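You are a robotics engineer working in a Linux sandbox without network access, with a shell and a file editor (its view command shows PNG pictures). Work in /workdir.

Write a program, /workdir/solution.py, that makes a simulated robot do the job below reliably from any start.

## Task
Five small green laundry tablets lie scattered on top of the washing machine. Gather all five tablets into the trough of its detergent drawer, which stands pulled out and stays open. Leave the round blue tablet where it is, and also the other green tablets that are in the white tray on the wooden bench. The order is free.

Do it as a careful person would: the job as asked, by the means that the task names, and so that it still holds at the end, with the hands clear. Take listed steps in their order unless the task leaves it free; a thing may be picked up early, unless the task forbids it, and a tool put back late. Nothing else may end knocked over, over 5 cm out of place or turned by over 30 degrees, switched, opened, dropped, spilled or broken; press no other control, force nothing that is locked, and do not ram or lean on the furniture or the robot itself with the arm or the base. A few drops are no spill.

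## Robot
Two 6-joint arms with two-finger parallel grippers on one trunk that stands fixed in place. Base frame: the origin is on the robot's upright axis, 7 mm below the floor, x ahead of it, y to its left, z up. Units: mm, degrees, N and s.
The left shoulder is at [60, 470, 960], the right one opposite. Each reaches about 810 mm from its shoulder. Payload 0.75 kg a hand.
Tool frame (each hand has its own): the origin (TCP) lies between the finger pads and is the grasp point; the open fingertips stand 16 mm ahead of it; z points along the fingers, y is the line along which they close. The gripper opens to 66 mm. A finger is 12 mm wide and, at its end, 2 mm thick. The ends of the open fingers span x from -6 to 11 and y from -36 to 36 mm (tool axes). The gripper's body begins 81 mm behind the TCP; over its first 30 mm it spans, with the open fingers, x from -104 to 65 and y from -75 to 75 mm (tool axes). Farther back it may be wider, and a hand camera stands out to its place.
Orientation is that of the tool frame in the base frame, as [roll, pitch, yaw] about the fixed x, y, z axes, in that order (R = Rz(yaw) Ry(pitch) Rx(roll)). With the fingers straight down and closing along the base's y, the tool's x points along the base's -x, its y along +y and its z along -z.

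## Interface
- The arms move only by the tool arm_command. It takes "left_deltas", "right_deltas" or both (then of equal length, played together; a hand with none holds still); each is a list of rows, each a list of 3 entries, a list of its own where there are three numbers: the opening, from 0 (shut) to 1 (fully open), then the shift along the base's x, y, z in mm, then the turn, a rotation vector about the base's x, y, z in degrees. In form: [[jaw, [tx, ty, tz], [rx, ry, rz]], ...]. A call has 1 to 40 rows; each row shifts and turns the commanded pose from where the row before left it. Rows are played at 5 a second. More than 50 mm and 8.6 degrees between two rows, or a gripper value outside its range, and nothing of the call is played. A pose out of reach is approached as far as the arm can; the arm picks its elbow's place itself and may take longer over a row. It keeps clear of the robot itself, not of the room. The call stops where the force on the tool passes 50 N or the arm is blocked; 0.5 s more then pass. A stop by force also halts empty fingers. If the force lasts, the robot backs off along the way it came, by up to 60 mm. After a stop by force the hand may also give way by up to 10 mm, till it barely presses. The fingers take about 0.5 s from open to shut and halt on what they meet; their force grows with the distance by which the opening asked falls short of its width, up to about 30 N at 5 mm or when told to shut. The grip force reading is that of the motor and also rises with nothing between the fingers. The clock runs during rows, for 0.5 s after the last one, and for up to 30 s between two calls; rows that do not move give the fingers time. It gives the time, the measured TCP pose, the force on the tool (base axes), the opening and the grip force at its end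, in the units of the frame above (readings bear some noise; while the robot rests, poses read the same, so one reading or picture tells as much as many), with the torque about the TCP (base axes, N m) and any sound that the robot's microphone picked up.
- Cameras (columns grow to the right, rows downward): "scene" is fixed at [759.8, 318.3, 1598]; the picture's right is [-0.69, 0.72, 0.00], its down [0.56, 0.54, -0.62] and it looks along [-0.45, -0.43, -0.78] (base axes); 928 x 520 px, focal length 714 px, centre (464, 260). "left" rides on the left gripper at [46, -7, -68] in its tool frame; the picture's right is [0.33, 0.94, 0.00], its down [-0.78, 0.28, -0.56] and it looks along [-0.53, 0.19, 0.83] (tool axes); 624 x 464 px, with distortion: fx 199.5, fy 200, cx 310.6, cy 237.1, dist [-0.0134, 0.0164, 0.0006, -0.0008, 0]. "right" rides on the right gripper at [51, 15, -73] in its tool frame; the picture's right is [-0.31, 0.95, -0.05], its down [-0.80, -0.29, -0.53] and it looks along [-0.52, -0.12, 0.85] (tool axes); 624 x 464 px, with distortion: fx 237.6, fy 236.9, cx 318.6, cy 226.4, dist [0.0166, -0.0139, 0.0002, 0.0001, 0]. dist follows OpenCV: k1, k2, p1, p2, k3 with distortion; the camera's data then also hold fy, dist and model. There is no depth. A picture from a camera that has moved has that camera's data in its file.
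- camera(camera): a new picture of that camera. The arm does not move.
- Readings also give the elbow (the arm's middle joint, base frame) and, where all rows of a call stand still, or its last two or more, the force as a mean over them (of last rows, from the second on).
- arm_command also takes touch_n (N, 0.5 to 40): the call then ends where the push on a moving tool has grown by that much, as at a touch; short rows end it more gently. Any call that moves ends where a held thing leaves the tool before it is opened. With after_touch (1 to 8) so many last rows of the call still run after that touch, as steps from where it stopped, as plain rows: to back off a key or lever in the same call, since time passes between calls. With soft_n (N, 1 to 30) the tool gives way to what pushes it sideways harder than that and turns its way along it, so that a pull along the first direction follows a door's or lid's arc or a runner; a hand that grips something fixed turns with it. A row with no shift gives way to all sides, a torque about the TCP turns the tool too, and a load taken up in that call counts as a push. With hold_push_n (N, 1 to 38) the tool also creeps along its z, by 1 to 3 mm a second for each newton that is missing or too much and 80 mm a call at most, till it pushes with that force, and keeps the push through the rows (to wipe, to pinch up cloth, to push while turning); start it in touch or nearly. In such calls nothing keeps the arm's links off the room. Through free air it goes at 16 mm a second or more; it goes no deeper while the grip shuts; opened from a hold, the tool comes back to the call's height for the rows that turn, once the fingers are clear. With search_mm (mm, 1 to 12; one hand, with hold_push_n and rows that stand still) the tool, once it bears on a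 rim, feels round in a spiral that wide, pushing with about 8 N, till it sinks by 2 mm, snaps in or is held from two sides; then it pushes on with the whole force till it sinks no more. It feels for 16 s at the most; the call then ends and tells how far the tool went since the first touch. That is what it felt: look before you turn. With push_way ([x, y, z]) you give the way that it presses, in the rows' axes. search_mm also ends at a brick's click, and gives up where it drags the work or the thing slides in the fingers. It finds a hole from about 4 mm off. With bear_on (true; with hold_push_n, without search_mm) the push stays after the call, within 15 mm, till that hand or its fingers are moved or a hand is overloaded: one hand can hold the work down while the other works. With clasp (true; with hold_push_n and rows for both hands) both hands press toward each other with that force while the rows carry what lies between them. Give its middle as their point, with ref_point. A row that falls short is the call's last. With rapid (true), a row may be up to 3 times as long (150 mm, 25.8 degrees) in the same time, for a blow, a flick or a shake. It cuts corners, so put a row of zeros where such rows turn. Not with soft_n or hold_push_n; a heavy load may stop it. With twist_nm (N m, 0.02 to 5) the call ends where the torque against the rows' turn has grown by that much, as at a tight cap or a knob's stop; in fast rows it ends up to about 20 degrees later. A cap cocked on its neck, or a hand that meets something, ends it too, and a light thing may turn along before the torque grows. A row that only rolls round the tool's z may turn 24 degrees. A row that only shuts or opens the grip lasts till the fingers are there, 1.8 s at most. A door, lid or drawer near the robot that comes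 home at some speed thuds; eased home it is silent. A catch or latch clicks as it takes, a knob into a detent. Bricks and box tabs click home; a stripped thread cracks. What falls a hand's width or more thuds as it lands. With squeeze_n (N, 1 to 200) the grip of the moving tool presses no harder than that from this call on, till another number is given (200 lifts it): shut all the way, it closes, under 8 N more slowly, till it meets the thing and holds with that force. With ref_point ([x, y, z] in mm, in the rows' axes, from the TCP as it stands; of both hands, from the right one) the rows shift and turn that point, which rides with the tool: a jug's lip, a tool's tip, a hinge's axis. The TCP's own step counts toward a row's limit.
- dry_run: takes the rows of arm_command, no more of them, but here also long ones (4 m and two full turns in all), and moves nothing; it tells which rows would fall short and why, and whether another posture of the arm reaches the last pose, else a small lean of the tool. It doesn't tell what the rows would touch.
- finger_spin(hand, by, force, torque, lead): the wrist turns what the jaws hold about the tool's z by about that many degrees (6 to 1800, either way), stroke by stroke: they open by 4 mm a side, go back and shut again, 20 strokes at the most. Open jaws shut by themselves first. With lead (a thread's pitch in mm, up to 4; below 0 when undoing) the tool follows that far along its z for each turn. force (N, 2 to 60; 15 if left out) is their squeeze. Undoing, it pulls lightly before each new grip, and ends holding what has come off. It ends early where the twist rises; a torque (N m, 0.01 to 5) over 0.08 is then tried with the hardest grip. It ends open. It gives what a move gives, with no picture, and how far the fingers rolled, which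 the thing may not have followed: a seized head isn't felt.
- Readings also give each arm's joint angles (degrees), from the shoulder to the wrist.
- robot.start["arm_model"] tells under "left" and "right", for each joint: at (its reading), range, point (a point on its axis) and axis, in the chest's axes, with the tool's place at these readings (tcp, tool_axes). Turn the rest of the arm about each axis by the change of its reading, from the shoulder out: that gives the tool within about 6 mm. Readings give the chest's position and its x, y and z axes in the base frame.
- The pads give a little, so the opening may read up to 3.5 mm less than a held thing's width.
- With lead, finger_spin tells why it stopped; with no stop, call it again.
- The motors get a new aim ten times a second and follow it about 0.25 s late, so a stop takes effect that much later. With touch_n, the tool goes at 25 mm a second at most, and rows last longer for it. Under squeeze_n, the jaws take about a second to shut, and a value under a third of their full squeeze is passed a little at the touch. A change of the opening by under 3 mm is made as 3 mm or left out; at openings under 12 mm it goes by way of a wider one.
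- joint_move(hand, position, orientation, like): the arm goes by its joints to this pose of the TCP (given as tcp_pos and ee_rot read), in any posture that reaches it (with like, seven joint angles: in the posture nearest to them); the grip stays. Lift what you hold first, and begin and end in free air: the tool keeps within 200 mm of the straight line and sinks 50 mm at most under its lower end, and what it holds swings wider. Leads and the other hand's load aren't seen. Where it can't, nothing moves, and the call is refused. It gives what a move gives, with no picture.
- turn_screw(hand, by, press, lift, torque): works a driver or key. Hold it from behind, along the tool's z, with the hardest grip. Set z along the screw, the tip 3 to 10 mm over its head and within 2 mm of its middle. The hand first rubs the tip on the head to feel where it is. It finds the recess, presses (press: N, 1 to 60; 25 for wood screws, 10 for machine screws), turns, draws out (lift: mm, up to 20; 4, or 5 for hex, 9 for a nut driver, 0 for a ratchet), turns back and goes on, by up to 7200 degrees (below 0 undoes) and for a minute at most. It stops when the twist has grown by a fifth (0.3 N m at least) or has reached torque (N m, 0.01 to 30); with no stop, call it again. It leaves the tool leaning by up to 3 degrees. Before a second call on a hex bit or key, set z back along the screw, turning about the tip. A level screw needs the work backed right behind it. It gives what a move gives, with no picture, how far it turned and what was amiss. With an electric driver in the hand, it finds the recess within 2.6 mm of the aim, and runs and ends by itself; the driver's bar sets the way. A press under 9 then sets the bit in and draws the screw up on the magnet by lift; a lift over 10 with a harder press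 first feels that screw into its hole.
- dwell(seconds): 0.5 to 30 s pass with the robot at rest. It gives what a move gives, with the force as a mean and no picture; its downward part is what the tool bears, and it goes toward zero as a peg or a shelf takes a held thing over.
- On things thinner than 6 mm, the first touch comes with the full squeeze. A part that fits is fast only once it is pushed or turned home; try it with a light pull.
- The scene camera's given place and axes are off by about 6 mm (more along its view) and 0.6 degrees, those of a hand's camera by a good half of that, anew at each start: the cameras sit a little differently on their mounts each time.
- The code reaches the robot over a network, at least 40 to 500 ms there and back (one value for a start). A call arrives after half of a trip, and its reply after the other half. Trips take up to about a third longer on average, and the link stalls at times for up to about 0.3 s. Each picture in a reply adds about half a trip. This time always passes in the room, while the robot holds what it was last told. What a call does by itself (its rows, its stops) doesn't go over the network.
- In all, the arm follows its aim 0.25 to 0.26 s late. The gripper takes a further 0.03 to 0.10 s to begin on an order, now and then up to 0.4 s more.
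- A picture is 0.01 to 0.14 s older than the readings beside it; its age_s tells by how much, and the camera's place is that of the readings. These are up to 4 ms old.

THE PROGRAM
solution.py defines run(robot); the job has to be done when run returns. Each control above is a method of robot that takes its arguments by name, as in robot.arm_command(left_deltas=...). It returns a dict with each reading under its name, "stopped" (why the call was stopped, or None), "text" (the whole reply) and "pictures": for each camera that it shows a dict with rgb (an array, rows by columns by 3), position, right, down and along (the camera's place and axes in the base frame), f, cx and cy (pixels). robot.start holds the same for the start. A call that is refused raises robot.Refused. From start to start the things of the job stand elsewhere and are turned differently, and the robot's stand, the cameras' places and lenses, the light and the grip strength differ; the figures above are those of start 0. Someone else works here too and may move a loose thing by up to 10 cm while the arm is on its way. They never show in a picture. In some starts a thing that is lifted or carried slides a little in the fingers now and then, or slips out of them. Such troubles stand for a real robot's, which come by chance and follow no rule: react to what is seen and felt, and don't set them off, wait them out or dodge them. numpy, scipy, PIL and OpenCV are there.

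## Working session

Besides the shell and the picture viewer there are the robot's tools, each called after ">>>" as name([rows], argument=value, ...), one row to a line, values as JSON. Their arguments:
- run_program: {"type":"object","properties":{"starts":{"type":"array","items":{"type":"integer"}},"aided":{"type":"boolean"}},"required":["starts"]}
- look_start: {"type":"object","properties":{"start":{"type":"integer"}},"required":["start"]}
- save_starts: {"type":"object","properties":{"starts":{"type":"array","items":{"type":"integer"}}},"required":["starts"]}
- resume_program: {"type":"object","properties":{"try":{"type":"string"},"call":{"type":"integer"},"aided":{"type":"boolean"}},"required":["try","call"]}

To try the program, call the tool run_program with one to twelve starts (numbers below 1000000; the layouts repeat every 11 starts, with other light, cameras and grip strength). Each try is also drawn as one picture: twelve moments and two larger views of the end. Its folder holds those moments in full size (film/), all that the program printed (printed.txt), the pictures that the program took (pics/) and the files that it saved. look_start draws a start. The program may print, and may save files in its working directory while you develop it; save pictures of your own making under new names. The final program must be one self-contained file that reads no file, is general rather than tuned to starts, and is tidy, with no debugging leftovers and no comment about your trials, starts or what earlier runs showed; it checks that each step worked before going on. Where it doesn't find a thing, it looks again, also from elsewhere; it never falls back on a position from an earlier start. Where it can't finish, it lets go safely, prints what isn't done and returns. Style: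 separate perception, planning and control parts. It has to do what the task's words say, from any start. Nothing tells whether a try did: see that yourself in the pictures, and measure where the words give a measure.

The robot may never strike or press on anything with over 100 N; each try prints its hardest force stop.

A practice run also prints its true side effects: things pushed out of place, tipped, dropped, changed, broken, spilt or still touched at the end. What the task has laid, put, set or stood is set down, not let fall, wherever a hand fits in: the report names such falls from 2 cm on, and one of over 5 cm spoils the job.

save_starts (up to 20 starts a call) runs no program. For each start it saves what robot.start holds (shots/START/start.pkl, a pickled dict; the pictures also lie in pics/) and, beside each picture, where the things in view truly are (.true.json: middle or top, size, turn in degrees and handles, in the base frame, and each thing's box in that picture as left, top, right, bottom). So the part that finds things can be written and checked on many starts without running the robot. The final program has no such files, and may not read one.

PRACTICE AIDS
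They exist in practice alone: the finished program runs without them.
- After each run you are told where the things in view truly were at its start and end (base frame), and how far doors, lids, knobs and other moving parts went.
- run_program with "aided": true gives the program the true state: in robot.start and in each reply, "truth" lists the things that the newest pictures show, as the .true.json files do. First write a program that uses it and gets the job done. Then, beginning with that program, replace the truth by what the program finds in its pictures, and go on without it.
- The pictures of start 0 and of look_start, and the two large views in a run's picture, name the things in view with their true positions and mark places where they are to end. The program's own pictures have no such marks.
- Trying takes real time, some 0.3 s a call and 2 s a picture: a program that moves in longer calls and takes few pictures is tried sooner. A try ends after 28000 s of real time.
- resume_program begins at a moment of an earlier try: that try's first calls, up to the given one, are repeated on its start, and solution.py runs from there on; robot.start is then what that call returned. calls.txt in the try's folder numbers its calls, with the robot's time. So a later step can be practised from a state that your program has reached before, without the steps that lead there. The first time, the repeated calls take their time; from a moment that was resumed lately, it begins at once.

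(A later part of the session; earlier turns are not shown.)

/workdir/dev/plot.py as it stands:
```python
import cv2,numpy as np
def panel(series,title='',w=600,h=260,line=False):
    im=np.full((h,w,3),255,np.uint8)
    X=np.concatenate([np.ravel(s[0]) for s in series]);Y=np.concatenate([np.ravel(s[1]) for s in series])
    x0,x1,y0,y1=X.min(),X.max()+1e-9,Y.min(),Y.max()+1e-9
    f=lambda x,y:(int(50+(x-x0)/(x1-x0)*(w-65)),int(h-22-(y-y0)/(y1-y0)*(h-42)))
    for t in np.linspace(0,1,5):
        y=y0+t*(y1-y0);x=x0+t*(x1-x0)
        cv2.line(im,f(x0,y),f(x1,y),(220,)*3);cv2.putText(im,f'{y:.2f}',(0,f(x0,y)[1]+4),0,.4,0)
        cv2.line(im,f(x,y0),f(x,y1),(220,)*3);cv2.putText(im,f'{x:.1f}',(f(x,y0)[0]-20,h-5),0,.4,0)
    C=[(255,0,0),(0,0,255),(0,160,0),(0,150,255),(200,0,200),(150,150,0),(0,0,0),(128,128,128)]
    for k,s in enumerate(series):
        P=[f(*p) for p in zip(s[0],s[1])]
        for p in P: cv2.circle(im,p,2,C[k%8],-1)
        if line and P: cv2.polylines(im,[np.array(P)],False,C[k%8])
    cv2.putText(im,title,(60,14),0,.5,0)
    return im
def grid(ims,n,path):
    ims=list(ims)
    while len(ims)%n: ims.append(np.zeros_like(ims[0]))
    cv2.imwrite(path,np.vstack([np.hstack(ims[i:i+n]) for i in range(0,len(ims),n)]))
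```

```bash
cd /workdir && ls . src dev runs && cat src/a_geometry.py
```

```text
.:
dev
pics
runs
shots
solution.py
src
start0
tab.py

dev:
cal.pkl
fit1.pkl
fr.py
frames.pkl
kin0.py
lib.py
mk_frames.py
plot.py
sweep.py
t1.py
t2.py
t3.py
t4.py
tr.py

runs:
002_start0
003_start0
003_start1
003_start4
006_start0
006_start14
006_start21
006_start8

src:
a_geometry.py
b_pictures.py
"""Gather the five laundry tablets from the washing machine's top into its detergent drawer.

Units are mm and degrees. The machine's frame has its origin on the front edge of the top, over the
middle of the drawer: x runs into the machine, y to the robot's left, z up.
"""
import itertools
from dataclasses import dataclass, field

import cv2
import numpy as np
from scipy import ndimage
from scipy.spatial.transform import Rotation

# ======================================================================================
# Shapes and geometry
# ======================================================================================

HANDS = ("left", "right")
TABLET_COUNT = 5
TABLET = np.array([36.0, 28.0, 17.0])
GREEN_LAYER = 8.0           # the upper part of a tablet is green, the rest white
TABLET_BEVEL = 3.4
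BLUE_RADIUS, BLUE_HEIGHT = 20.0, 18.0

TOP_HEIGHT = 864.0          # the machine's nominal height; the true one is measured
TOP_DEPTH, TOP_LEFT, TOP_RIGHT = 580.0, 104.0, -492.0
FASCIA = 18.5               # the control panel and the drawer's front stand out this far
PANEL_HALF, PANEL_TOP, PANEL_FOOT = 104.0, -5.0, -110.0
TROUGH_HALF, TROUGH_FRONT, TROUGH_WALL = 81.7, 17.0, 3.3
RIM, FLOOR = -36.3, -99.0

JAW_SPAN = 66.0
TIP = 16.0                  # the fingertips stand this far ahead of the TCP
UP = np.array([0.0, 0.0, 1.0])


def turn(vector):
    """Rotation matrix of a rotation vector."""
    return cv2.Rodrigues(np.radians(np.asarray(vector, float)))[0]


def turn_vector(matrix):
    return Rotation.from_matrix(matrix[:3, :3]).as_rotvec(degrees=True)


def frame(position=(0, 0, 0), rotation=np.eye(3)):
    pose = np.eye(4)
    pose[:3, :3], pose[:3, 3] = rotation, position
    return pose


def upright(x, y, z, yaw):
    return frame((x, y, z), turn(UP * yaw))


def nudge(six):
    """Frame of a small shift and turn."""
    return frame(six[:3], turn(six[3:]))


def shifted(pose, offset):
    return frame(pose[:3, 3] + offset, pose[:3, :3])


def inverse(pose):
    return frame(-pose[:3, :3].T @ pose[:3, 3], pose[:3, :3].T)


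def apply(pose, points):
    return np.asarray(points) @ pose[:3, :3].T + pose[:3, 3]


def difference(to, start):
    """Shift and rotation vector that lead from one pose to another."""
    return to[:3, 3] - start[:3, 3], turn_vector(to[:3, :3] @ start[:3, :3].T)


def between(start, end, share):
    shift, vector = difference(end, start)
    return frame(start[:3, 3] + share * shift, turn(share * vector) @ start[:3, :3])


def length(vector):
    return np.linalg.norm(vector, axis=-1)


def unit(vector):
    return vector / np.maximum(length(vector), 1e-9)[..., None]


def heading(vector):
    return float(np.degrees(np.arctan2(vector[1], vector[0])))


def wrap(angle, period=360.0):
    return (angle + period / 2) % period - period / 2


def tool_axes(azimuth, tilt=0.0, roll=0.0):
    """Fingers that point down, swung forward toward an azimuth by tilt and sideways by roll."""
    return turn(UP * azimuth) @ turn((roll, 0, 0)) @ turn((0, -tilt, 0)) @ np.diag([-1.0, 1.0, -1.0])


class Chain:
    """Kinematics of one arm."""

    JOINTS = [0, 1, 3, 4, 5, 6]

    def __init__(self, start, hand):
        model = start["arm_model"][hand]
        chest = frame(start["chest position"], np.array(start["chest axes"]).T)
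        self.zero = np.array(model["at"])[self.JOINTS]
        self.limits = np.array(model["range"])[self.JOINTS]
        self.points = apply(chest, model["point"])[self.JOINTS]
        self.axes = unit(np.array(model["axis"])[self.JOINTS]) @ chest[:3, :3].T
        axes = Rotation.from_matrix(np.array(model["tool_axes"]).T).as_matrix()
        self.tool = chest @ frame(model["tcp"], axes)
        self.shoulder, elbow, wrist = self.points[[1, 2, 4]]
        self.span = length(elbow - self.shoulder) + length(wrist - elbow)
        self.wrist_in_tool = apply(inverse(self.tool), wrist)

    def links(self, joints):
        """The tool's pose, and a point and the axis of each joint."""
        pose, points, axes = np.eye(4), [], []
        for point, axis, angle in zip(self.points, self.axes, joints - self.zero):
            points.append(apply(pose, point))
            axes.append(pose[:3, :3] @ axis)
            rotation = turn(axis * angle)
            pose = pose @ frame(point - rotation @ point, rotation)
        return pose @ self.tool, np.array(points), np.array(axes)

    def pose(self, joints):
        return self.links(joints)[0]

    def solve(self, goal, seed):
        """Joint angles near the seed that give the pose, or come closest to it."""
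        joints = np.array(seed, float)
        for _ in range(40):
            pose, points, axes = self.links(joints)
            error = np.concatenate(difference(goal, pose))
            if np.abs(error).max() < 0.005:
                break
            jacobian = np.hstack([np.radians(np.cross(axes, pose[:3, 3] - points)), axes]).T
            step = np.linalg.solve(jacobian.T @ jacobian + 1e-3 * np.eye(6), jacobian.T @ error)
            joints += step * min(1.0, 15.0 / np.abs(step).max())
        return joints

    def slack(self, pose):
        """How much farther the wrist could go from the shoulder."""
        return self.span - length(apply(pose, self.wrist_in_tool) - self.shoulder)

    def load(self, joints):
        """Rough torque of the arm's own weight on each joint, in N m."""
        pose, points, axes = self.links(joints)
        lumps = [(1, (points[1] + points[2]) / 2, 8.0), (2, (points[2] + points[4]) / 2, 7.5),
                 (5, apply(pose, (-15, 0, -125)), 8.0)]
        torque = np.zeros(6)
        for last, place, weight in lumps:
            arms = np.cross((place - points[:last + 1]) / 1000, -weight * UP)
            torque[:last + 1] += np.sum(arms * axes[:last + 1], axis=1)
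        return torque
```

```bash
cd /workdir && cat src/b_pictures.py
```

```text
# ======================================================================================
# Perception: what single pictures show
# ======================================================================================

class Picture:
    """One picture with its lens. A view is the pose of the camera in the frame of the points."""

    def __init__(self, data):
        self.rgb = np.asarray(data["rgb"], np.float32)
        self.size = np.array(self.rgb.shape[1::-1])
        axes = Rotation.from_matrix(np.array([data["right"], data["down"], data["along"]]).T)
        self.stated = frame(data["position"], axes.as_matrix())
        self.focal = np.array([data["f"], data.get("fy", data["f"])])
        self.centre = np.array([data["cx"], data["cy"]]) - 0.5
        self.dist = np.array(data.get("dist", np.zeros(5)), float)
        self.smooth = cv2.GaussianBlur(self.rgb, (0, 0), 0.7)
        self.log = np.log(self.smooth + 8)
        self.brightness = self.smooth.max(axis=2)
        self.dark = self.brightness < 0.36 * np.percentile(self.brightness, 85)

    def project(self, view, points):
        """Pixels of points; NaN for those behind the camera or far outside its field."""
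        local = apply(inverse(view), points)
        depth = np.where(local[..., 2] > 0.4 * length(local), local[..., 2], np.nan)
        x, y = local[..., 0] / depth, local[..., 1] / depth
        k1, k2, p1, p2, k3 = self.dist
        r2 = x * x + y * y
        gain = 1 + r2 * (k1 + r2 * (k2 + r2 * k3))
        bent = [x * gain + 2 * p1 * x * y + p2 * (r2 + 2 * x * x),
                y * gain + 2 * p2 * x * y + p1 * (r2 + 2 * y * y)]
        return np.stack(bent, axis=-1) * self.focal + self.centre

    def on_plane(self, view, pixels, height):
        """Where the rays of pixels meet a level plane; NaN where they miss it."""
        flat = (np.asarray(pixels, float).reshape(-1, 1, 2) - self.centre) / self.focal
        flat = cv2.undistortPoints(flat, np.eye(3), self.dist)[:, 0]
        rays = np.column_stack([flat, np.ones(len(flat))]) @ view[:3, :3].T
        reach = (height - view[2, 3]) / np.where(rays[:, 2] < -0.02, rays[:, 2], np.nan)
        return view[:3, 3] + rays * np.where(reach > 0, reach, np.nan)[:, None]

    def holds(self, pixels, border=2):
        return np.all((pixels >= border) & (pixels <= self.size - 1 - border), axis=-1)

    @staticmethod
    def sample(image, pixels):
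        """Values of an image at pixels of any shape; zero outside it."""
        flat = np.nan_to_num(pixels, nan=-99.0).reshape(-1, 2)
        grid = np.zeros((-(-max(len(flat), 1) // 1024) * 1024, 2), np.float32)
        grid[:len(flat)] = flat
        values = cv2.remap(image.astype(np.float32, copy=False), grid.reshape(-1, 1024, 2), None, cv2.INTER_LINEAR)
        return values.reshape(len(grid), -1)[:len(flat)].reshape(pixels.shape[:-1] + image.shape[2:])

    def profiles(self, image, pixels, normals, offsets, breadth):
        """Values along the normals, each a mean over a strip of that half breadth."""
        tangents = normals[:, ::-1] * (1, -1)
        grid = (pixels[:, None, None] + offsets[None, :, None, None] * normals[:, None, None]
                + np.arange(-breadth, breadth + 1)[None, None, :, None] * tangents[:, None, None])
        return self.sample(image, grid).mean(axis=2)

    def edge_maps(self, blur, ways=12):
        """For each direction of a normal, how near each pixel is to a straight edge (0 to 1)."""
        grey = self.log.mean(axis=2)
        dx, dy = cv2.Sobel(grey, -1, 1, 0) / 8, cv2.Sobel(grey, -1, 0, 1) / 8
        y, x = np.mgrid[-9:10, -9:10]
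        maps = []
        for angle in np.arange(ways) * np.pi / ways:
            c, s = np.cos(angle), np.sin(angle)
            kernel = np.exp(-(x * c + y * s) ** 2 / 0.6 - (y * c - x * s) ** 2 / 40).astype(np.float32)
            across = np.abs(cv2.filter2D(dx * c + dy * s, -1, kernel / kernel.sum()))
            along = np.abs(cv2.filter2D(dy * c - dx * s, -1, kernel / kernel.sum()))
            strength = np.maximum(across - 2.5 * along - 0.002, 0).astype(np.float32)
            strength = cv2.dilate(strength / (strength + 0.015), np.ones((blur | 1, blur | 1), np.uint8))
            maps.append(cv2.GaussianBlur(strength, (0, 0), blur / 2))
        return np.array(maps)

    def edge_support(self, maps, pixels, tangents):
        """Values of edge_maps at pixels for edges that run along the tangents; NaN outside."""
        inside = self.holds(pixels) & np.isfinite(tangents).all(axis=-1)
        column, row = np.moveaxis(np.where(inside[..., None], pixels + 0.5, 0).astype(int), -1, 0)
        angle = np.nan_to_num(np.arctan2(tangents[..., 0], -tangents[..., 1]))
        way = np.round(angle * len(maps) / np.pi).astype(int) % len(maps)
        return np.where(inside, maps[way, row, column], np.nan)


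def machine_boxes(opening):
    """The solid parts of the machine and its drawer, as lower and upper corners."""
    front, outer, foot = TROUGH_FRONT - opening, TROUGH_HALF + TROUGH_WALL, FLOOR - 5
    return np.array([
        [(0, TOP_RIGHT, -850), (TOP_DEPTH, TOP_LEFT, 0)],
        [(-FASCIA, TOP_RIGHT, PANEL_FOOT), (0, -PANEL_HALF - 2, PANEL_TOP)],
        [(-FASCIA - opening, -PANEL_HALF, PANEL_FOOT), (-1 - opening, PANEL_HALF, PANEL_TOP)],
        [(front - TROUGH_WALL, -outer, foot), (front, outer, RIM)],
        [(front, -outer, foot), (0, -TROUGH_HALF, RIM)],
        [(front, TROUGH_HALF, foot), (0, outer, RIM)],
        [(front, -outer, foot), (0, outer, FLOOR)]], float)


def in_sight(eye, points, opening):
    """Which points the machine and its drawer don't hide from an eye."""
    boxes = machine_boxes(opening)
    boxes[:3] += [[0.5, 2, 2], [-2, -2, -4]]
    rays = unit(eye - points)[:, None, None] + 1e-9
    reach = (boxes[None] - points[:, None, None]) / rays
    enter, leave = reach.min(axis=2).max(axis=2), reach.max(axis=2).min(axis=2)
    return ~((leave > np.maximum(enter, 5.0)) & (enter < length(eye - points)[:, None])).any(axis=1)


@dataclass
class Edges:
    """Points on the machine's edges; those that slide are given with the drawer shut."""
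    points: np.ndarray
    ways: np.ndarray
    slides: np.ndarray
    lines: np.ndarray

    def __getitem__(self, keep):
        return Edges(self.points[keep], self.ways[keep], self.slides[keep], self.lines[keep])

    def at(self, opening):
        return self.points - np.outer(self.slides, (opening, 0, 0))


def machine_edges(spacing):
    outer, wall = TROUGH_HALF + TROUGH_WALL, TROUGH_FRONT - TROUGH_WALL
    fixed = [((0.5, -100, -3), (0.5, 98, -3)), ((-0.5, -80, -15.5), (-0.5, 80, -15.5)),
             ((-FASCIA, TOP_RIGHT + 10, -6.5), (-FASCIA, -112, -6.5)),
             ((8, TOP_LEFT, -1.5), (TOP_DEPTH - 8, TOP_LEFT, -1.5)), ((8, TOP_RIGHT, -1.7), (380, TOP_RIGHT, -1.7)),
             ((TOP_DEPTH, -280, -0.3), (TOP_DEPTH, 98, -0.3))]
    sliding = [((x, -98, -6.5), (x, 98, -6.5)) for x in (-FASCIA, -2)]
    sliding += [((x, -74, RIM), (x, 74, RIM)) for x in (wall, TROUGH_FRONT)]
    for side in (-1, 1):
        sliding += [((24, side * y, RIM), (190, side * y, RIM)) for y in (outer, TROUGH_HALF)]
        sliding += [((24, side * outer, FLOOR), (190, side * outer, FLOOR)),
                    ((-14, side * PANEL_HALF, -6), (-6, side * PANEL_HALF, -6))]
    rows = []
    for line, (start, end) in enumerate(np.array(fixed + sliding, float)):
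        count = max(1, round(length(end - start) / spacing))
        rows += [(start + (end - start) * (k + 0.5) / count, unit(end - start), line >= len(fixed), line)
                 for k in range(count)]
    return Edges(*map(np.array, zip(*rows)))


@dataclass
class EdgeMatches:
    """Model edges with the steps in the picture that might be theirs."""
    edges: Edges
    pixels: np.ndarray
    normals: np.ndarray
    offsets: np.ndarray
    weights: np.ndarray


def match_edges(picture, view, opening, reach, hidden):
    """Look along the normal of each visible model edge for steps in brightness or colour."""
    edges = FINE_EDGES
    points = edges.at(opening)
    pixels = picture.project(view, points)
    keep = (picture.holds(pixels, 8) & in_sight(view[:3, 3], points, opening)
            & ~(edges.slides & (points[:, 0] > -12)) & (picture.sample(hidden, pixels) < 0.1))
    edges, points, pixels = edges[keep], points[keep], pixels[keep]
    _, thin = np.unique(np.column_stack([edges.lines, pixels // 9]), axis=0, return_index=True)
    edges, points, pixels = edges[thin], points[thin], pixels[thin]
    normals = np.nan_to_num(unit(picture.project(view, points + edges.ways) - pixels))[:, ::-1] * (1, -1)
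    offsets = np.arange(-reach - 1, reach + 1.1, 0.5)
    slope = np.gradient(picture.profiles(picture.log, pixels, normals, offsets, 4), 0.5, axis=1)
    grey = slope.mean(axis=2)
    strength = np.hypot(grey, 1.5 * length(slope - grey[..., None]))
    before, here, after = strength[:, :-2], strength[:, 1:-1], strength[:, 2:]
    places = pixels[:, None] + offsets[1:-1, None] * normals[:, None]
    peak = ((here > before) & (here >= after) & (here > 0.008) & picture.holds(places, 6)
            & (picture.sample(hidden, places) < 0.1))
    exact = offsets[1:-1] + 0.25 * (after - before) / np.maximum(2 * here - before - after, 1e-9) * peak
    nearby = np.maximum(ndimage.maximum_filter1d(here, 15, axis=1), 1e-9)
    weights = np.where(peak, here / (here + 0.02) * np.minimum(1, 2 * here / nearby) ** 2, 0)
    best = np.argsort(-weights, axis=1)[:, :5]
    return EdgeMatches(edges, pixels, normals, np.take_along_axis(exact, best, 1), np.take_along_axis(weights, best, 1))


FINE_EDGES = machine_edges(4.0)


class Colours:
    """Tablet green and tablet blue in a picture, judged against the machine's white."""

    def __init__(self, picture, view=None):
        tint = picture.log[..., 1:] - picture.log[..., :1]
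        usable = ~picture.dark & (picture.brightness < 248)
        white = np.median(tint[usable], axis=0) if usable.any() else np.zeros(2)
        if view is not None:
            grid = np.mgrid[15:330:5, TOP_RIGHT + 40:TOP_LEFT - 10:5, 0:1].reshape(3, -1).T
            pixels = picture.project(view, grid)
            pixels = pixels[picture.sample(usable, pixels) > 0.99]
            if len(pixels) > 60:
                white = np.median(picture.sample(tint, pixels), axis=0)
        self.greenness, blueness = np.moveaxis(tint - white.astype(np.float32), -1, 0)
        green, blue = (cv2.GaussianBlur(image, (0, 0), 0.8) for image in (self.greenness, blueness))
        mint = (green > 0.085) & (blue > 0.1 * green - 0.02) & (blue < 1.08 * green) & ~picture.dark
        self.green = cv2.morphologyEx(mint.astype(np.uint8), cv2.MORPH_OPEN, np.ones((3, 3), np.uint8))
        self.blue = (blue > 0.55) & (blue > green + 0.25) & (picture.smooth[..., 2] > 35)


def tablet_hull():
    """Points on the rounded corners of a tablet's green layer, from the middle of its foot."""
    ball = unit(np.array([p for p in itertools.product(range(4), repeat=3) if sum(p) == 3], float))
    half = np.array([TABLET[0], TABLET[1], GREEN_LAYER]) / 2
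    corners = [(half - TABLET_BEVEL + TABLET_BEVEL * ball) * signs for signs in itertools.product((-1, 1), repeat=3)]
    return np.vstack(corners) + UP * (TABLET[2] - GREEN_LAYER / 2)


TABLET_HULL = tablet_hull()


@dataclass
class Outline:
    """Points of a tablet (in its own frame) and the pixels of its green border that they match."""
    points: np.ndarray
    pixels: np.ndarray
    normals: np.ndarray
    share: float

    def misfit(self, picture, view, pose):
        pixels = picture.project(view, apply(pose, self.points))
        return np.nan_to_num(np.sum((pixels - self.pixels) * self.normals, axis=1), nan=50.0)


def match_outline(picture, colours, view, pose, reach_mm, count=56):
    """Find the border of the green near the outline that a tablet at this pose would have."""
    corners = picture.project(view, apply(pose, TABLET_HULL))
    if not np.isfinite(corners).all():
        return None
    ring = cv2.convexHull(corners.astype(np.float32), returnPoints=False)[:, 0]
    ring = np.append(ring, ring[0])
    sides = np.diff(corners[ring], axis=0)
    run = np.append(0, np.cumsum(length(sides)))
    stops = (np.arange(count) + 0.5) * run[-1] / count
    points = np.column_stack([np.interp(stops, run, column) for column in TABLET_HULL[ring].T])
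    pixels = picture.project(view, apply(pose, points))
    normals = unit(sides)[np.searchsorted(run, stops) - 1, ::-1] * (1, -1)
    normals *= np.sign(np.sum(normals * (pixels - pixels.mean(axis=0)), axis=1))[:, None]

    inner = np.vstack([pixels + (pixels.mean(axis=0) - pixels) * share for share in (0.25, 0.5, 0.75)])
    inner = inner[picture.sample(colours.green, inner) > 0.99]
    if len(inner) < 12:
        return None
    level = np.median(picture.sample(colours.greenness, inner)) / 2
    reach = max(2.5, reach_mm * run[-1] / 125)
    offsets = np.linspace(-reach, reach, 2 * int(2 * reach) + 1)
    excess = picture.profiles(colours.greenness, pixels, normals, offsets, 1) - level
    cost = np.where((excess[:, :-1] > 0) & (excess[:, 1:] <= 0), np.abs(offsets[:-1]), np.inf)
    rows, step = np.arange(count), cost.argmin(axis=1)
    share = excess[rows, step] / np.maximum(excess[rows, step] - excess[rows, step + 1], 1e-6)
    found = pixels + normals * (offsets[step] + np.clip(share, 0, 1) * (offsets[1] - offsets[0]))[:, None]
    keep = (np.isfinite(cost[rows, step]) & picture.holds(found, 4)
            & (picture.sample(picture.dark, found + 3 * normals) < 0.3)
            & (picture.sample(colours.green, found - 2.5 * normals) > 0.5))
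    return Outline(points[keep], found[keep], normals[keep], keep.mean()) if keep.sum() >= 10 else None


def finger_edges(shape=(8.7, 33.0, 16.0, -2.7, -0.16, 0.17, 0.4, 1.0, 0.0, 0.0, 0.0)):
    """Points on the outline of the open fingers as the hand's camera sees it, and the way it runs."""
    points, ways = [], []
    for side in (-1, 1):
        near, far = np.array([shape[0], side * shape[1], shape[2]]), np.array([shape[3], side * shape[1], shape[2] + shape[10]])
        back, pad = np.array([shape[5], side * shape[6], -1]), np.array([shape[4], side * shape[9], -1])
        ridge = near + (shape[8], side * shape[7], 0)
        for start, end in ((ridge + 22 * back, ridge + 3 * back), (0.8 * near + 0.2 * far, 0.2 * near + 0.8 * far),
                           (far + 4 * pad, far + 45 * pad)):
            points.append(np.linspace(start, end, 8))
            ways += [side * unit(end - start)] * 8
    return np.vstack(points), np.array(ways)


def match_fingers(picture, mount):
    """Find the outline of the open fingers; mount is the camera's stated pose on the tool."""
    points, ways = finger_edges()
    pixels = picture.project(mount, points)
    normals = unit(picture.project(mount, points + ways) - pixels)[:, ::-1] * (-1, 1)
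    grey = picture.smooth.mean(axis=2)
    light = cv2.GaussianBlur((~picture.dark).astype(np.float32), (0, 0), 1.5)
    shifts = np.mgrid[-10:10.1:1, -10:10.1:1, -15:15.1:1.5].reshape(3, -1).T @ mount[:3, :3].T
    trials = picture.project(mount, points + shifts[:, None])
    contrast = picture.sample(light, trials + 2.5 * normals) - picture.sample(light, trials - 2.5 * normals)
    pixels = trials[contrast.sum(axis=1).argmax()]
    offsets = np.arange(-5, 5.01, 0.25)
    rise = np.maximum(np.gradient(picture.profiles(grey, pixels, normals, offsets, 1), axis=1), 1e-6) ** 2
    pixels = pixels + normals * (rise @ offsets / rise.sum(axis=1))[:, None]
    keep = ((picture.sample(grey, pixels + 4 * normals) > 1.8 * picture.sample(grey, pixels - 3 * normals))
            & picture.holds(pixels, 6))
    return Outline(points[keep], pixels[keep], normals[keep], keep.mean()) if keep.mean() > 0.6 else None


def jacobian_of(residuals, x):
    here = residuals(x)
    return here, np.column_stack([(residuals(x + 0.01 * axis) - here) / 0.01 for axis in np.eye(len(x))])


def trust(residuals):
    """Factors that let residuals beyond 2 count less and less."""
    return 1 / np.sqrt(1 + residuals ** 2 / 4)


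def robust_fit(residuals, start, spread, rounds=4):
    """Gauss-Newton steps that discount outliers; the unknowns are zero, give or take their spread."""
    x, prior = np.array(start, float), np.diag(1 / np.square(spread))
    for _ in range(rounds):
        here, jacobian = jacobian_of(residuals, x)
        weighted = jacobian.T * trust(here) ** 2
        x -= np.linalg.solve(weighted @ jacobian + prior, weighted @ here + prior @ x)
    return x
```

```bash
cd /workdir && cat dev/lib.py dev/tr.py && cat dev/t3.py && cat dev/t1.py && cat solution.py
```

```text
import glob,pickle,sys,time
for _f in sorted(glob.glob('/workdir/src/*.py')): exec(compile(open(_f).read(),_f,'exec'))
import tr
from plot import panel,grid
np.set_printoptions(precision=1,suppress=True,linewidth=200)
FR,CAMS=pickle.load(open('/workdir/dev/frames.pkl','rb'))
def true_machine(s):
    O,yaw,o=FR[s%11]; return upright(*O,yaw)@frame((-88,0,0)),o
_tt={}
def true_tabs(s):
    if s%11 not in _tt:
        M,_=true_machine(s)
        _tt[s%11]=[inverse(M)@upright(*t['centre'][:2],M[2,3],t['yaw']) for t in tr.tabs(s)]
    return _tt[s%11]
def dots(im,px,col,z=1,r=1):
    for p in np.reshape(px,(-1,2)):
        if np.isfinite(p).all() and abs(p).max()<5000: cv2.circle(im,(int((p[0]+.5)*z),int((p[1]+.5)*z)),r,col,-1)
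def bgr(p,z=1): return cv2.resize(p.rgb[...,::-1].astype(np.uint8),None,fx=z,fy=z,interpolation=cv2.INTER_CUBIC)
def pose_of(r,h): return frame(r[h+'_tcp_pos'],Rotation.from_euler('xyz',r[h+'_ee_rot'],degrees=True).as_matrix())
import json,pickle,numpy as np,cv2
def things(i):
    T={}
    import os
    for k in (i%11,i%11+11,i%11+22,i%11+33):
      for c in ['scene','left','right']:
        f=f'/workdir/shots/{k}/pics/000_{c}.true.json'
        if not os.path.exists(f): continue
        for t in json.load(open(f))['things']:
            p=np.array(t.get('centre',t.get('top',[0,0,0])))
            L=T.setdefault(t['name'],[])
            if all(np.linalg.norm(p-np.array(o.get('centre',o.get('top',[0,0,0]))))>5 for o in L): L.append(t)
    return T
def frame(i):
    "goal when shut (z = top), yaw, opening"
    T=things(i); g=np.array(T['inside of the detergent drawer'][0]['top']); d=T['detergent drawer'][0]; o=d['now']
    yaw=T['inside of the detergent drawer'][0]['yaw']+90
    u=np.array([np.cos(np.radians(yaw)),np.sin(np.radians(yaw)),0])
    return g+u*o+[0,0,98.7],yaw,o
def tabs(i): return [t for t in things(i)['laundry tablet'] if t['centre'][2]<frame(i)[0][2]+25]
def shot(i): return pickle.load(open(f'/workdir/shots/{i}/start.pkl','rb'))
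def proj(p,X):
    R=np.array([p['right'],p['down'],p['along']]); c=(X-p['position'])@R.T; x=c[...,0]/c[...,2]; y=c[...,1]/c[...,2]
    k=p.get('dist',np.zeros(5)); r=x*x+y*y; g=1+k[0]*r+k[1]*r*r
    return np.stack([(x*g+2*k[2]*x*y+k[3]*(r+2*x*x))*p['f']+p['cx'],(y*g+k[2]*(r+2*y*y)+2*k[3]*x*y)*p.get('fy',p['f'])+p['cy']],-1)
def Rz(a):
    a=np.radians(a);return np.array([[np.cos(a),-np.sin(a),0],[np.sin(a),np.cos(a),0],[0,0,1]])
from t2 import *
def bundle(S,sigs,ew,pri=PRI):
    x=S['x'];o=S['o']
    for sig in sigs:
        Ms=[]
        for a in S['V']:
            v=view(S,a,x);p=a['p'];m=match_edges(p,v,o,int(2.5*sig)+1,a['hid'])
            w=m.weights*np.exp(-m.offsets**2/2/sig**2); tot=w.sum(1); off=(w*m.offsets).sum(1)/(tot+1e-9); wt=np.sqrt(tot/(tot+.15))
            outs=[(t,match_outline(p,a['col'],v,t,sig*2)) for t in true_tabs(S['s'])]; outs=[(t,u) for t,u in outs if u]
            Ms.append((a,m,off,wt,outs))
        def parts(x):
            A=[];B=[]
            for a,m,off,wt,outs in Ms:
                v=view(S,a,x);p=a['p']
                A.append((np.nan_to_num(np.sum((p.project(v,m.edges.at(o))-m.pixels)*m.normals,1))-off)*wt);B+=[u.misfit(p,v,t) for t,u in outs]
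            return np.concatenate(A),np.concatenate(B)
        def res(x):
            a,b=parts(x);return np.r_[a/sig*ew,b/sig]
        x=robust_fit(res,x,pri/4,2)
    a,b=parts(x);print(S['s'],S['H'],x[:6],x[7:11].round(2).tolist(),x[12:18],x[18:21],x[21:],round(a.std(),2),round(np.median(abs(b))*1.48,2),np.percentile(abs(b),98).round(1))
    return x
def section(axis,span,A,B,drawer):
    acc=np.zeros((len(B),len(A)));cnt=acc+1e-9
    for S in sets:
      for a in S['V']:
        p=a['p'];v=view(S,a,S['x']);g=p.log.mean(2);gx=cv2.Sobel(g,-1,1,0)/8*(1-a['hid']);gy=cv2.Sobel(g,-1,0,1)/8*(1-a['hid'])
        t,b,aa=np.meshgrid(np.linspace(*span,10),B,A,indexing='ij');X=[aa,b];X.insert(axis,t);X=np.stack(X,-1)-[S['o']*drawer,0,0]
        if not p.holds(p.project(v,X[:,len(B)//2,len(A)//2])).any(): continue
        u=p.project(v,X);d=np.nan_to_num(unit(p.project(v,X+np.eye(3)[axis])-u))
        acc+=abs(np.clip(p.sample(gx,u)*d[...,1]-p.sample(gy,u)*d[...,0],-.06,.06).sum(0))
    im=cv2.applyColorMap((acc/acc.max()*255).astype(np.uint8),cv2.COLORMAP_INFERNO);im=cv2.resize(im,None,fx=4,fy=4)
    for k,a in enumerate(A):
        if a%10==0: cv2.putText(im,str(int(a)),(4*k,10),0,.4,(255,)*3);im[::6,4*k+2]=200
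    for k,b in enumerate(B):
        if b%10==0: cv2.putText(im,str(int(b)),(0,4*k),0,.4,(255,)*3);im[4*k+2,::6]=200
    i,j=np.unravel_index(acc.argmax(),acc.shape);cv2.putText(im,f'{A[j]} {B[i]}',(100,310),0,.6,(255,255,0))
    return im
if __name__=='__main__':
    for S in sets: S['x']=bundle(S,(3,2,1.5,1),.4)
    pickle.dump([S['x'] for S in sets],open('cal.pkl','wb'))
    if len(sys.argv)>1: sys.exit()
    r=np.arange(-20,20,.5);ims=[]
    for ax,sp,a,b,d in [(1,(-90,90),0,-3,0),(1,(-450,-120),-15,-6,0),(0,(20,300),105,-3,0),(0,(20,300),-492,-3,0),(1,(-280,90),578,-3,0),(1,(-90,90),-10,-6,1),(1,(-70,70),10,-36,1),(0,(20,150),82,-36,1),(0,(20,150),-82,-36,1),(0,(20,150),-82,-102,1),(0,(20,150),82,-102,1),(1,(-60,60),12,-100,1),(0,(-14,-6),104,-6,1),(0,(-14,-6),-104,-6,1),(0,(-14,-4),-107,-6,0)]: ims.append(section(ax,sp,a+r,b-r,d))
    grid(ims,5,'/tmp/p.png')
from lib import *
def fit(p,view0,o,tabs,hand=True):
    hidden=cv2.dilate(p.dark.astype(np.uint8),np.ones((9,9))) if hand else cv2.erode(p.dark.astype(np.uint8),np.ones((7,7)))
    col=Colours(p,view0); x=np.zeros(6)
    if hand:
        maps=p.edge_maps(7); E=machine_edges(12); P=E.at(o); k=in_sight(view0[:3,3],P,o)&~(E.slides&(P[:,0]>-12)); P=P[k];W=E.ways[k]
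        maps=np.where(hidden>0,.25,maps)
        g=cv2.GaussianBlur(col.green.astype(np.float32),(0,0),4); C=np.array([t[:3,3]+UP*13 for t in tabs])
        best=-1e9
        for w in itertools.product(np.arange(-9,9.1,1.5),np.arange(-9,9.1,1.5),np.arange(-6,6.1,2)):
            v=view0@nudge([0,0,0,*w]);px=p.project(v,P)
            s=np.nansum(p.edge_support(maps,px,p.project(v,P+W)-px)-.25)+15*p.sample(g,p.project(v,C)).sum()
            if s>best: best=s;x[3:]=w
    for sig in (8,6,4,3,2,1.5,1.2,1.2):
        v=view0@nudge(x); m=match_edges(p,v,o,int(2.5*sig)+1,hidden)
        w=m.weights*np.exp(-m.offsets**2/2/sig**2); tot=w.sum(1); off=(w*m.offsets).sum(1)/(tot+1e-9); wt=np.sqrt(tot/(tot+.15))
        outs=[(t,match_outline(p,col,v,t,sig*2)) for t in tabs]; outs=[(t,u) for t,u in outs if u]
        def parts(x):
            v=view0@nudge(x)
            return np.nan_to_num(np.sum((p.project(v,m.edges.at(o))-m.pixels)*m.normals,1))-off,[u.misfit(p,v,t) for t,u in outs]
        def res(x):
            a,b=parts(x); return np.concatenate([a*wt/sig]+[soften(r/sig)*.6 for r in b]+[x/[12,12,12,4,4,4]])
        x=least_squares(res,x,2)
    return view0@nudge(x),m,off,wt,outs,parts(x)
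if __name__=='__main__':
  D={}
  for s in (0,8,14,21):
    st,log=pickle.load(open(f'../runs/006_start{s}/log.pkl','rb')); M,o=true_machine(s); ims=[];D[s]=[]
    for k,(h,_,_,r) in enumerate(log):
        if h not in r['pictures']: continue
        p=Picture(r['pictures'][h]); v0=inverse(M)@p.stated
        v,m,off,wt,outs,(a,b)=fit(p,v0,o,true_tabs(s))
        T=frame(r[h+'_tcp_pos'],Rotation.from_euler('xyz',r[h+'_ee_rot'],degrees=True).as_matrix()); Tt=M@v@inverse(p.stated)@T
        if s==0: print(k,h,*difference(Tt,T),len(a),round(np.mean(wt**2),2),len(b),round(np.sqrt(np.mean(np.concatenate(b+[[0]])**2)),2))
        D[s].append((k,h,v,T,Tt,np.mean(wt**2)))
        im=bgr(p);dots(im,p.project(v,m.edges.at(o)),(0,0,255))
        for t,u in outs: dots(im,p.project(v,apply(t,u.points)),(255,0,255),r=0)
        ims.append(im)
    grid(ims[0::3][:12],3,f'/tmp/f{s}.png')
  pickle.dump(D,open('fit1.pkl','wb'))
import numpy as np, pickle, time, os
from scipy.spatial.transform import Rotation as Ro
np.set_printoptions(precision=2,suppress=True,linewidth=200)
J6=[0,1,3,4,5,6]
def rot(e): return Ro.from_euler('xyz',e,degrees=True).as_matrix()
def rv(R): return Ro.from_matrix(R).as_rotvec(degrees=True)
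def ex(w): return Ro.from_rotvec(w,degrees=True).as_matrix()
def tool(az,tilt):
    return ex([0,0,az])@ex([0,-tilt,0])@np.diag([-1.,1,-1])
class Kin:
    def __init__(s,start,h):
        m=start['arm_model'][h]; c=np.array(start['chest position'])
        s.at=np.array(m['at'])[J6]; s.pt=np.array(m['point'])[J6]+c; s.ax=np.array(m['axis'])[J6]; s.ax/=np.linalg.norm(s.ax,axis=1)[:,None]
        s.p=np.array(m['tcp'])+c; s.R=Ro.from_matrix(np.array(m['tool_axes']).T).as_matrix()
    def fk(s,q,jac=False):
        R=np.eye(3);t=np.zeros(3);A=[];P=[]
        for a,p,d in zip(s.ax,s.pt,q-s.at):
            A.append(R@a);P.append(R@p+t)
            E=ex(a*d); t=t+R@(p-E@p); R=R@E
        p=R@s.p+t
        if jac: return p,R@s.R,np.vstack([np.cross(A,p-np.array(P)).T*np.pi/180,np.array(A).T])
        return p,R@s.R
    def ik(s,p,R,q):
        q=np.array(q,float)
        for _ in range(50):
            a,B,J=s.fk(q,True); e=np.r_[p-a,rv(R@B.T)]
            if abs(e).max()<1e-3: break
            d=np.linalg.solve(J.T@J+1e-4*np.eye(6),J.T@e); q+=d*min(1,15/abs(d).max())
        return q
def run(robot):
    s=robot.start; log=[]
    rng=np.random.default_rng(2)
    d=np.array([t for t in s['truth'] if t['name'].startswith('inside')][0]['top'])
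    for h,sg in (('right',-1),('left',1)):
        robot.joint_move(hand=h,position=[300,sg*420,1120],orientation=[180,0,180])
    for h,sg in (('left',1),('right',-1)):
        K=Kin(s,h); S=np.array([60,sg*470,960.])
        cmd=[np.array([300,sg*420,1120.]),tool(0,0)]
        def go(p,R,jaw=1,step=30,pics=True):
            d=np.array(p)-cmd[0]; w=rv(R@cmd[1].T)
            n=int(max(3,np.ceil(np.linalg.norm(d)/step),np.ceil(np.linalg.norm(w)/7)))
            r=robot.arm_command(**{h+'_deltas':[[jaw,(d/n).tolist(),(w/n).tolist()]]*n+[[jaw,[0,0,0],[0,0,0]]]})
            cmd[:]=[np.array(p,float),R]; r=dict(r); r.pop('truth')
            if pics: r['pictures']={c:dict(robot.camera(camera=c)['pictures'][c]) for c in (h,'scene')}
            log.append((h,cmd[0].copy(),cmd[1].copy(),r))
        def pose(p,daz,extra):
            az=np.degrees(np.arctan2(*(p-S)[1::-1]))+daz
            for t in range(0,70,2):
                if np.linalg.norm(p-200*tool(az,t)[:,2]-S)<575: break
            return p,tool(az,t+extra)
        go(*pose(np.array([400,sg*100,1060.]),0,0))
        for k in range(8 if sg>0 else 3):
            p=np.r_[d[:2]+rng.uniform(-30,30,2)+[20,-(sg<0)*60],rng.uniform(935,1000)]
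            go(*pose(p,rng.uniform(-50,50)*(1 if sg>0 else .3),rng.uniform(0,10)),jaw=[1,.42][k%2])
        for k in range(14):
            p=np.array([rng.uniform(450,620),sg*rng.uniform(20,180),rng.uniform(945,1000)])
            go(*pose(p,rng.uniform(-35,35),rng.uniform(0,10)))
        if sg<0:
            for k in range(8): go([480,-170,975],tool(-90+30*k,0))
        go([300,sg*420,1120.],tool(0,0),pics=False)
    pickle.dump((dict(s),log),open('log.pkl','wb'))
```

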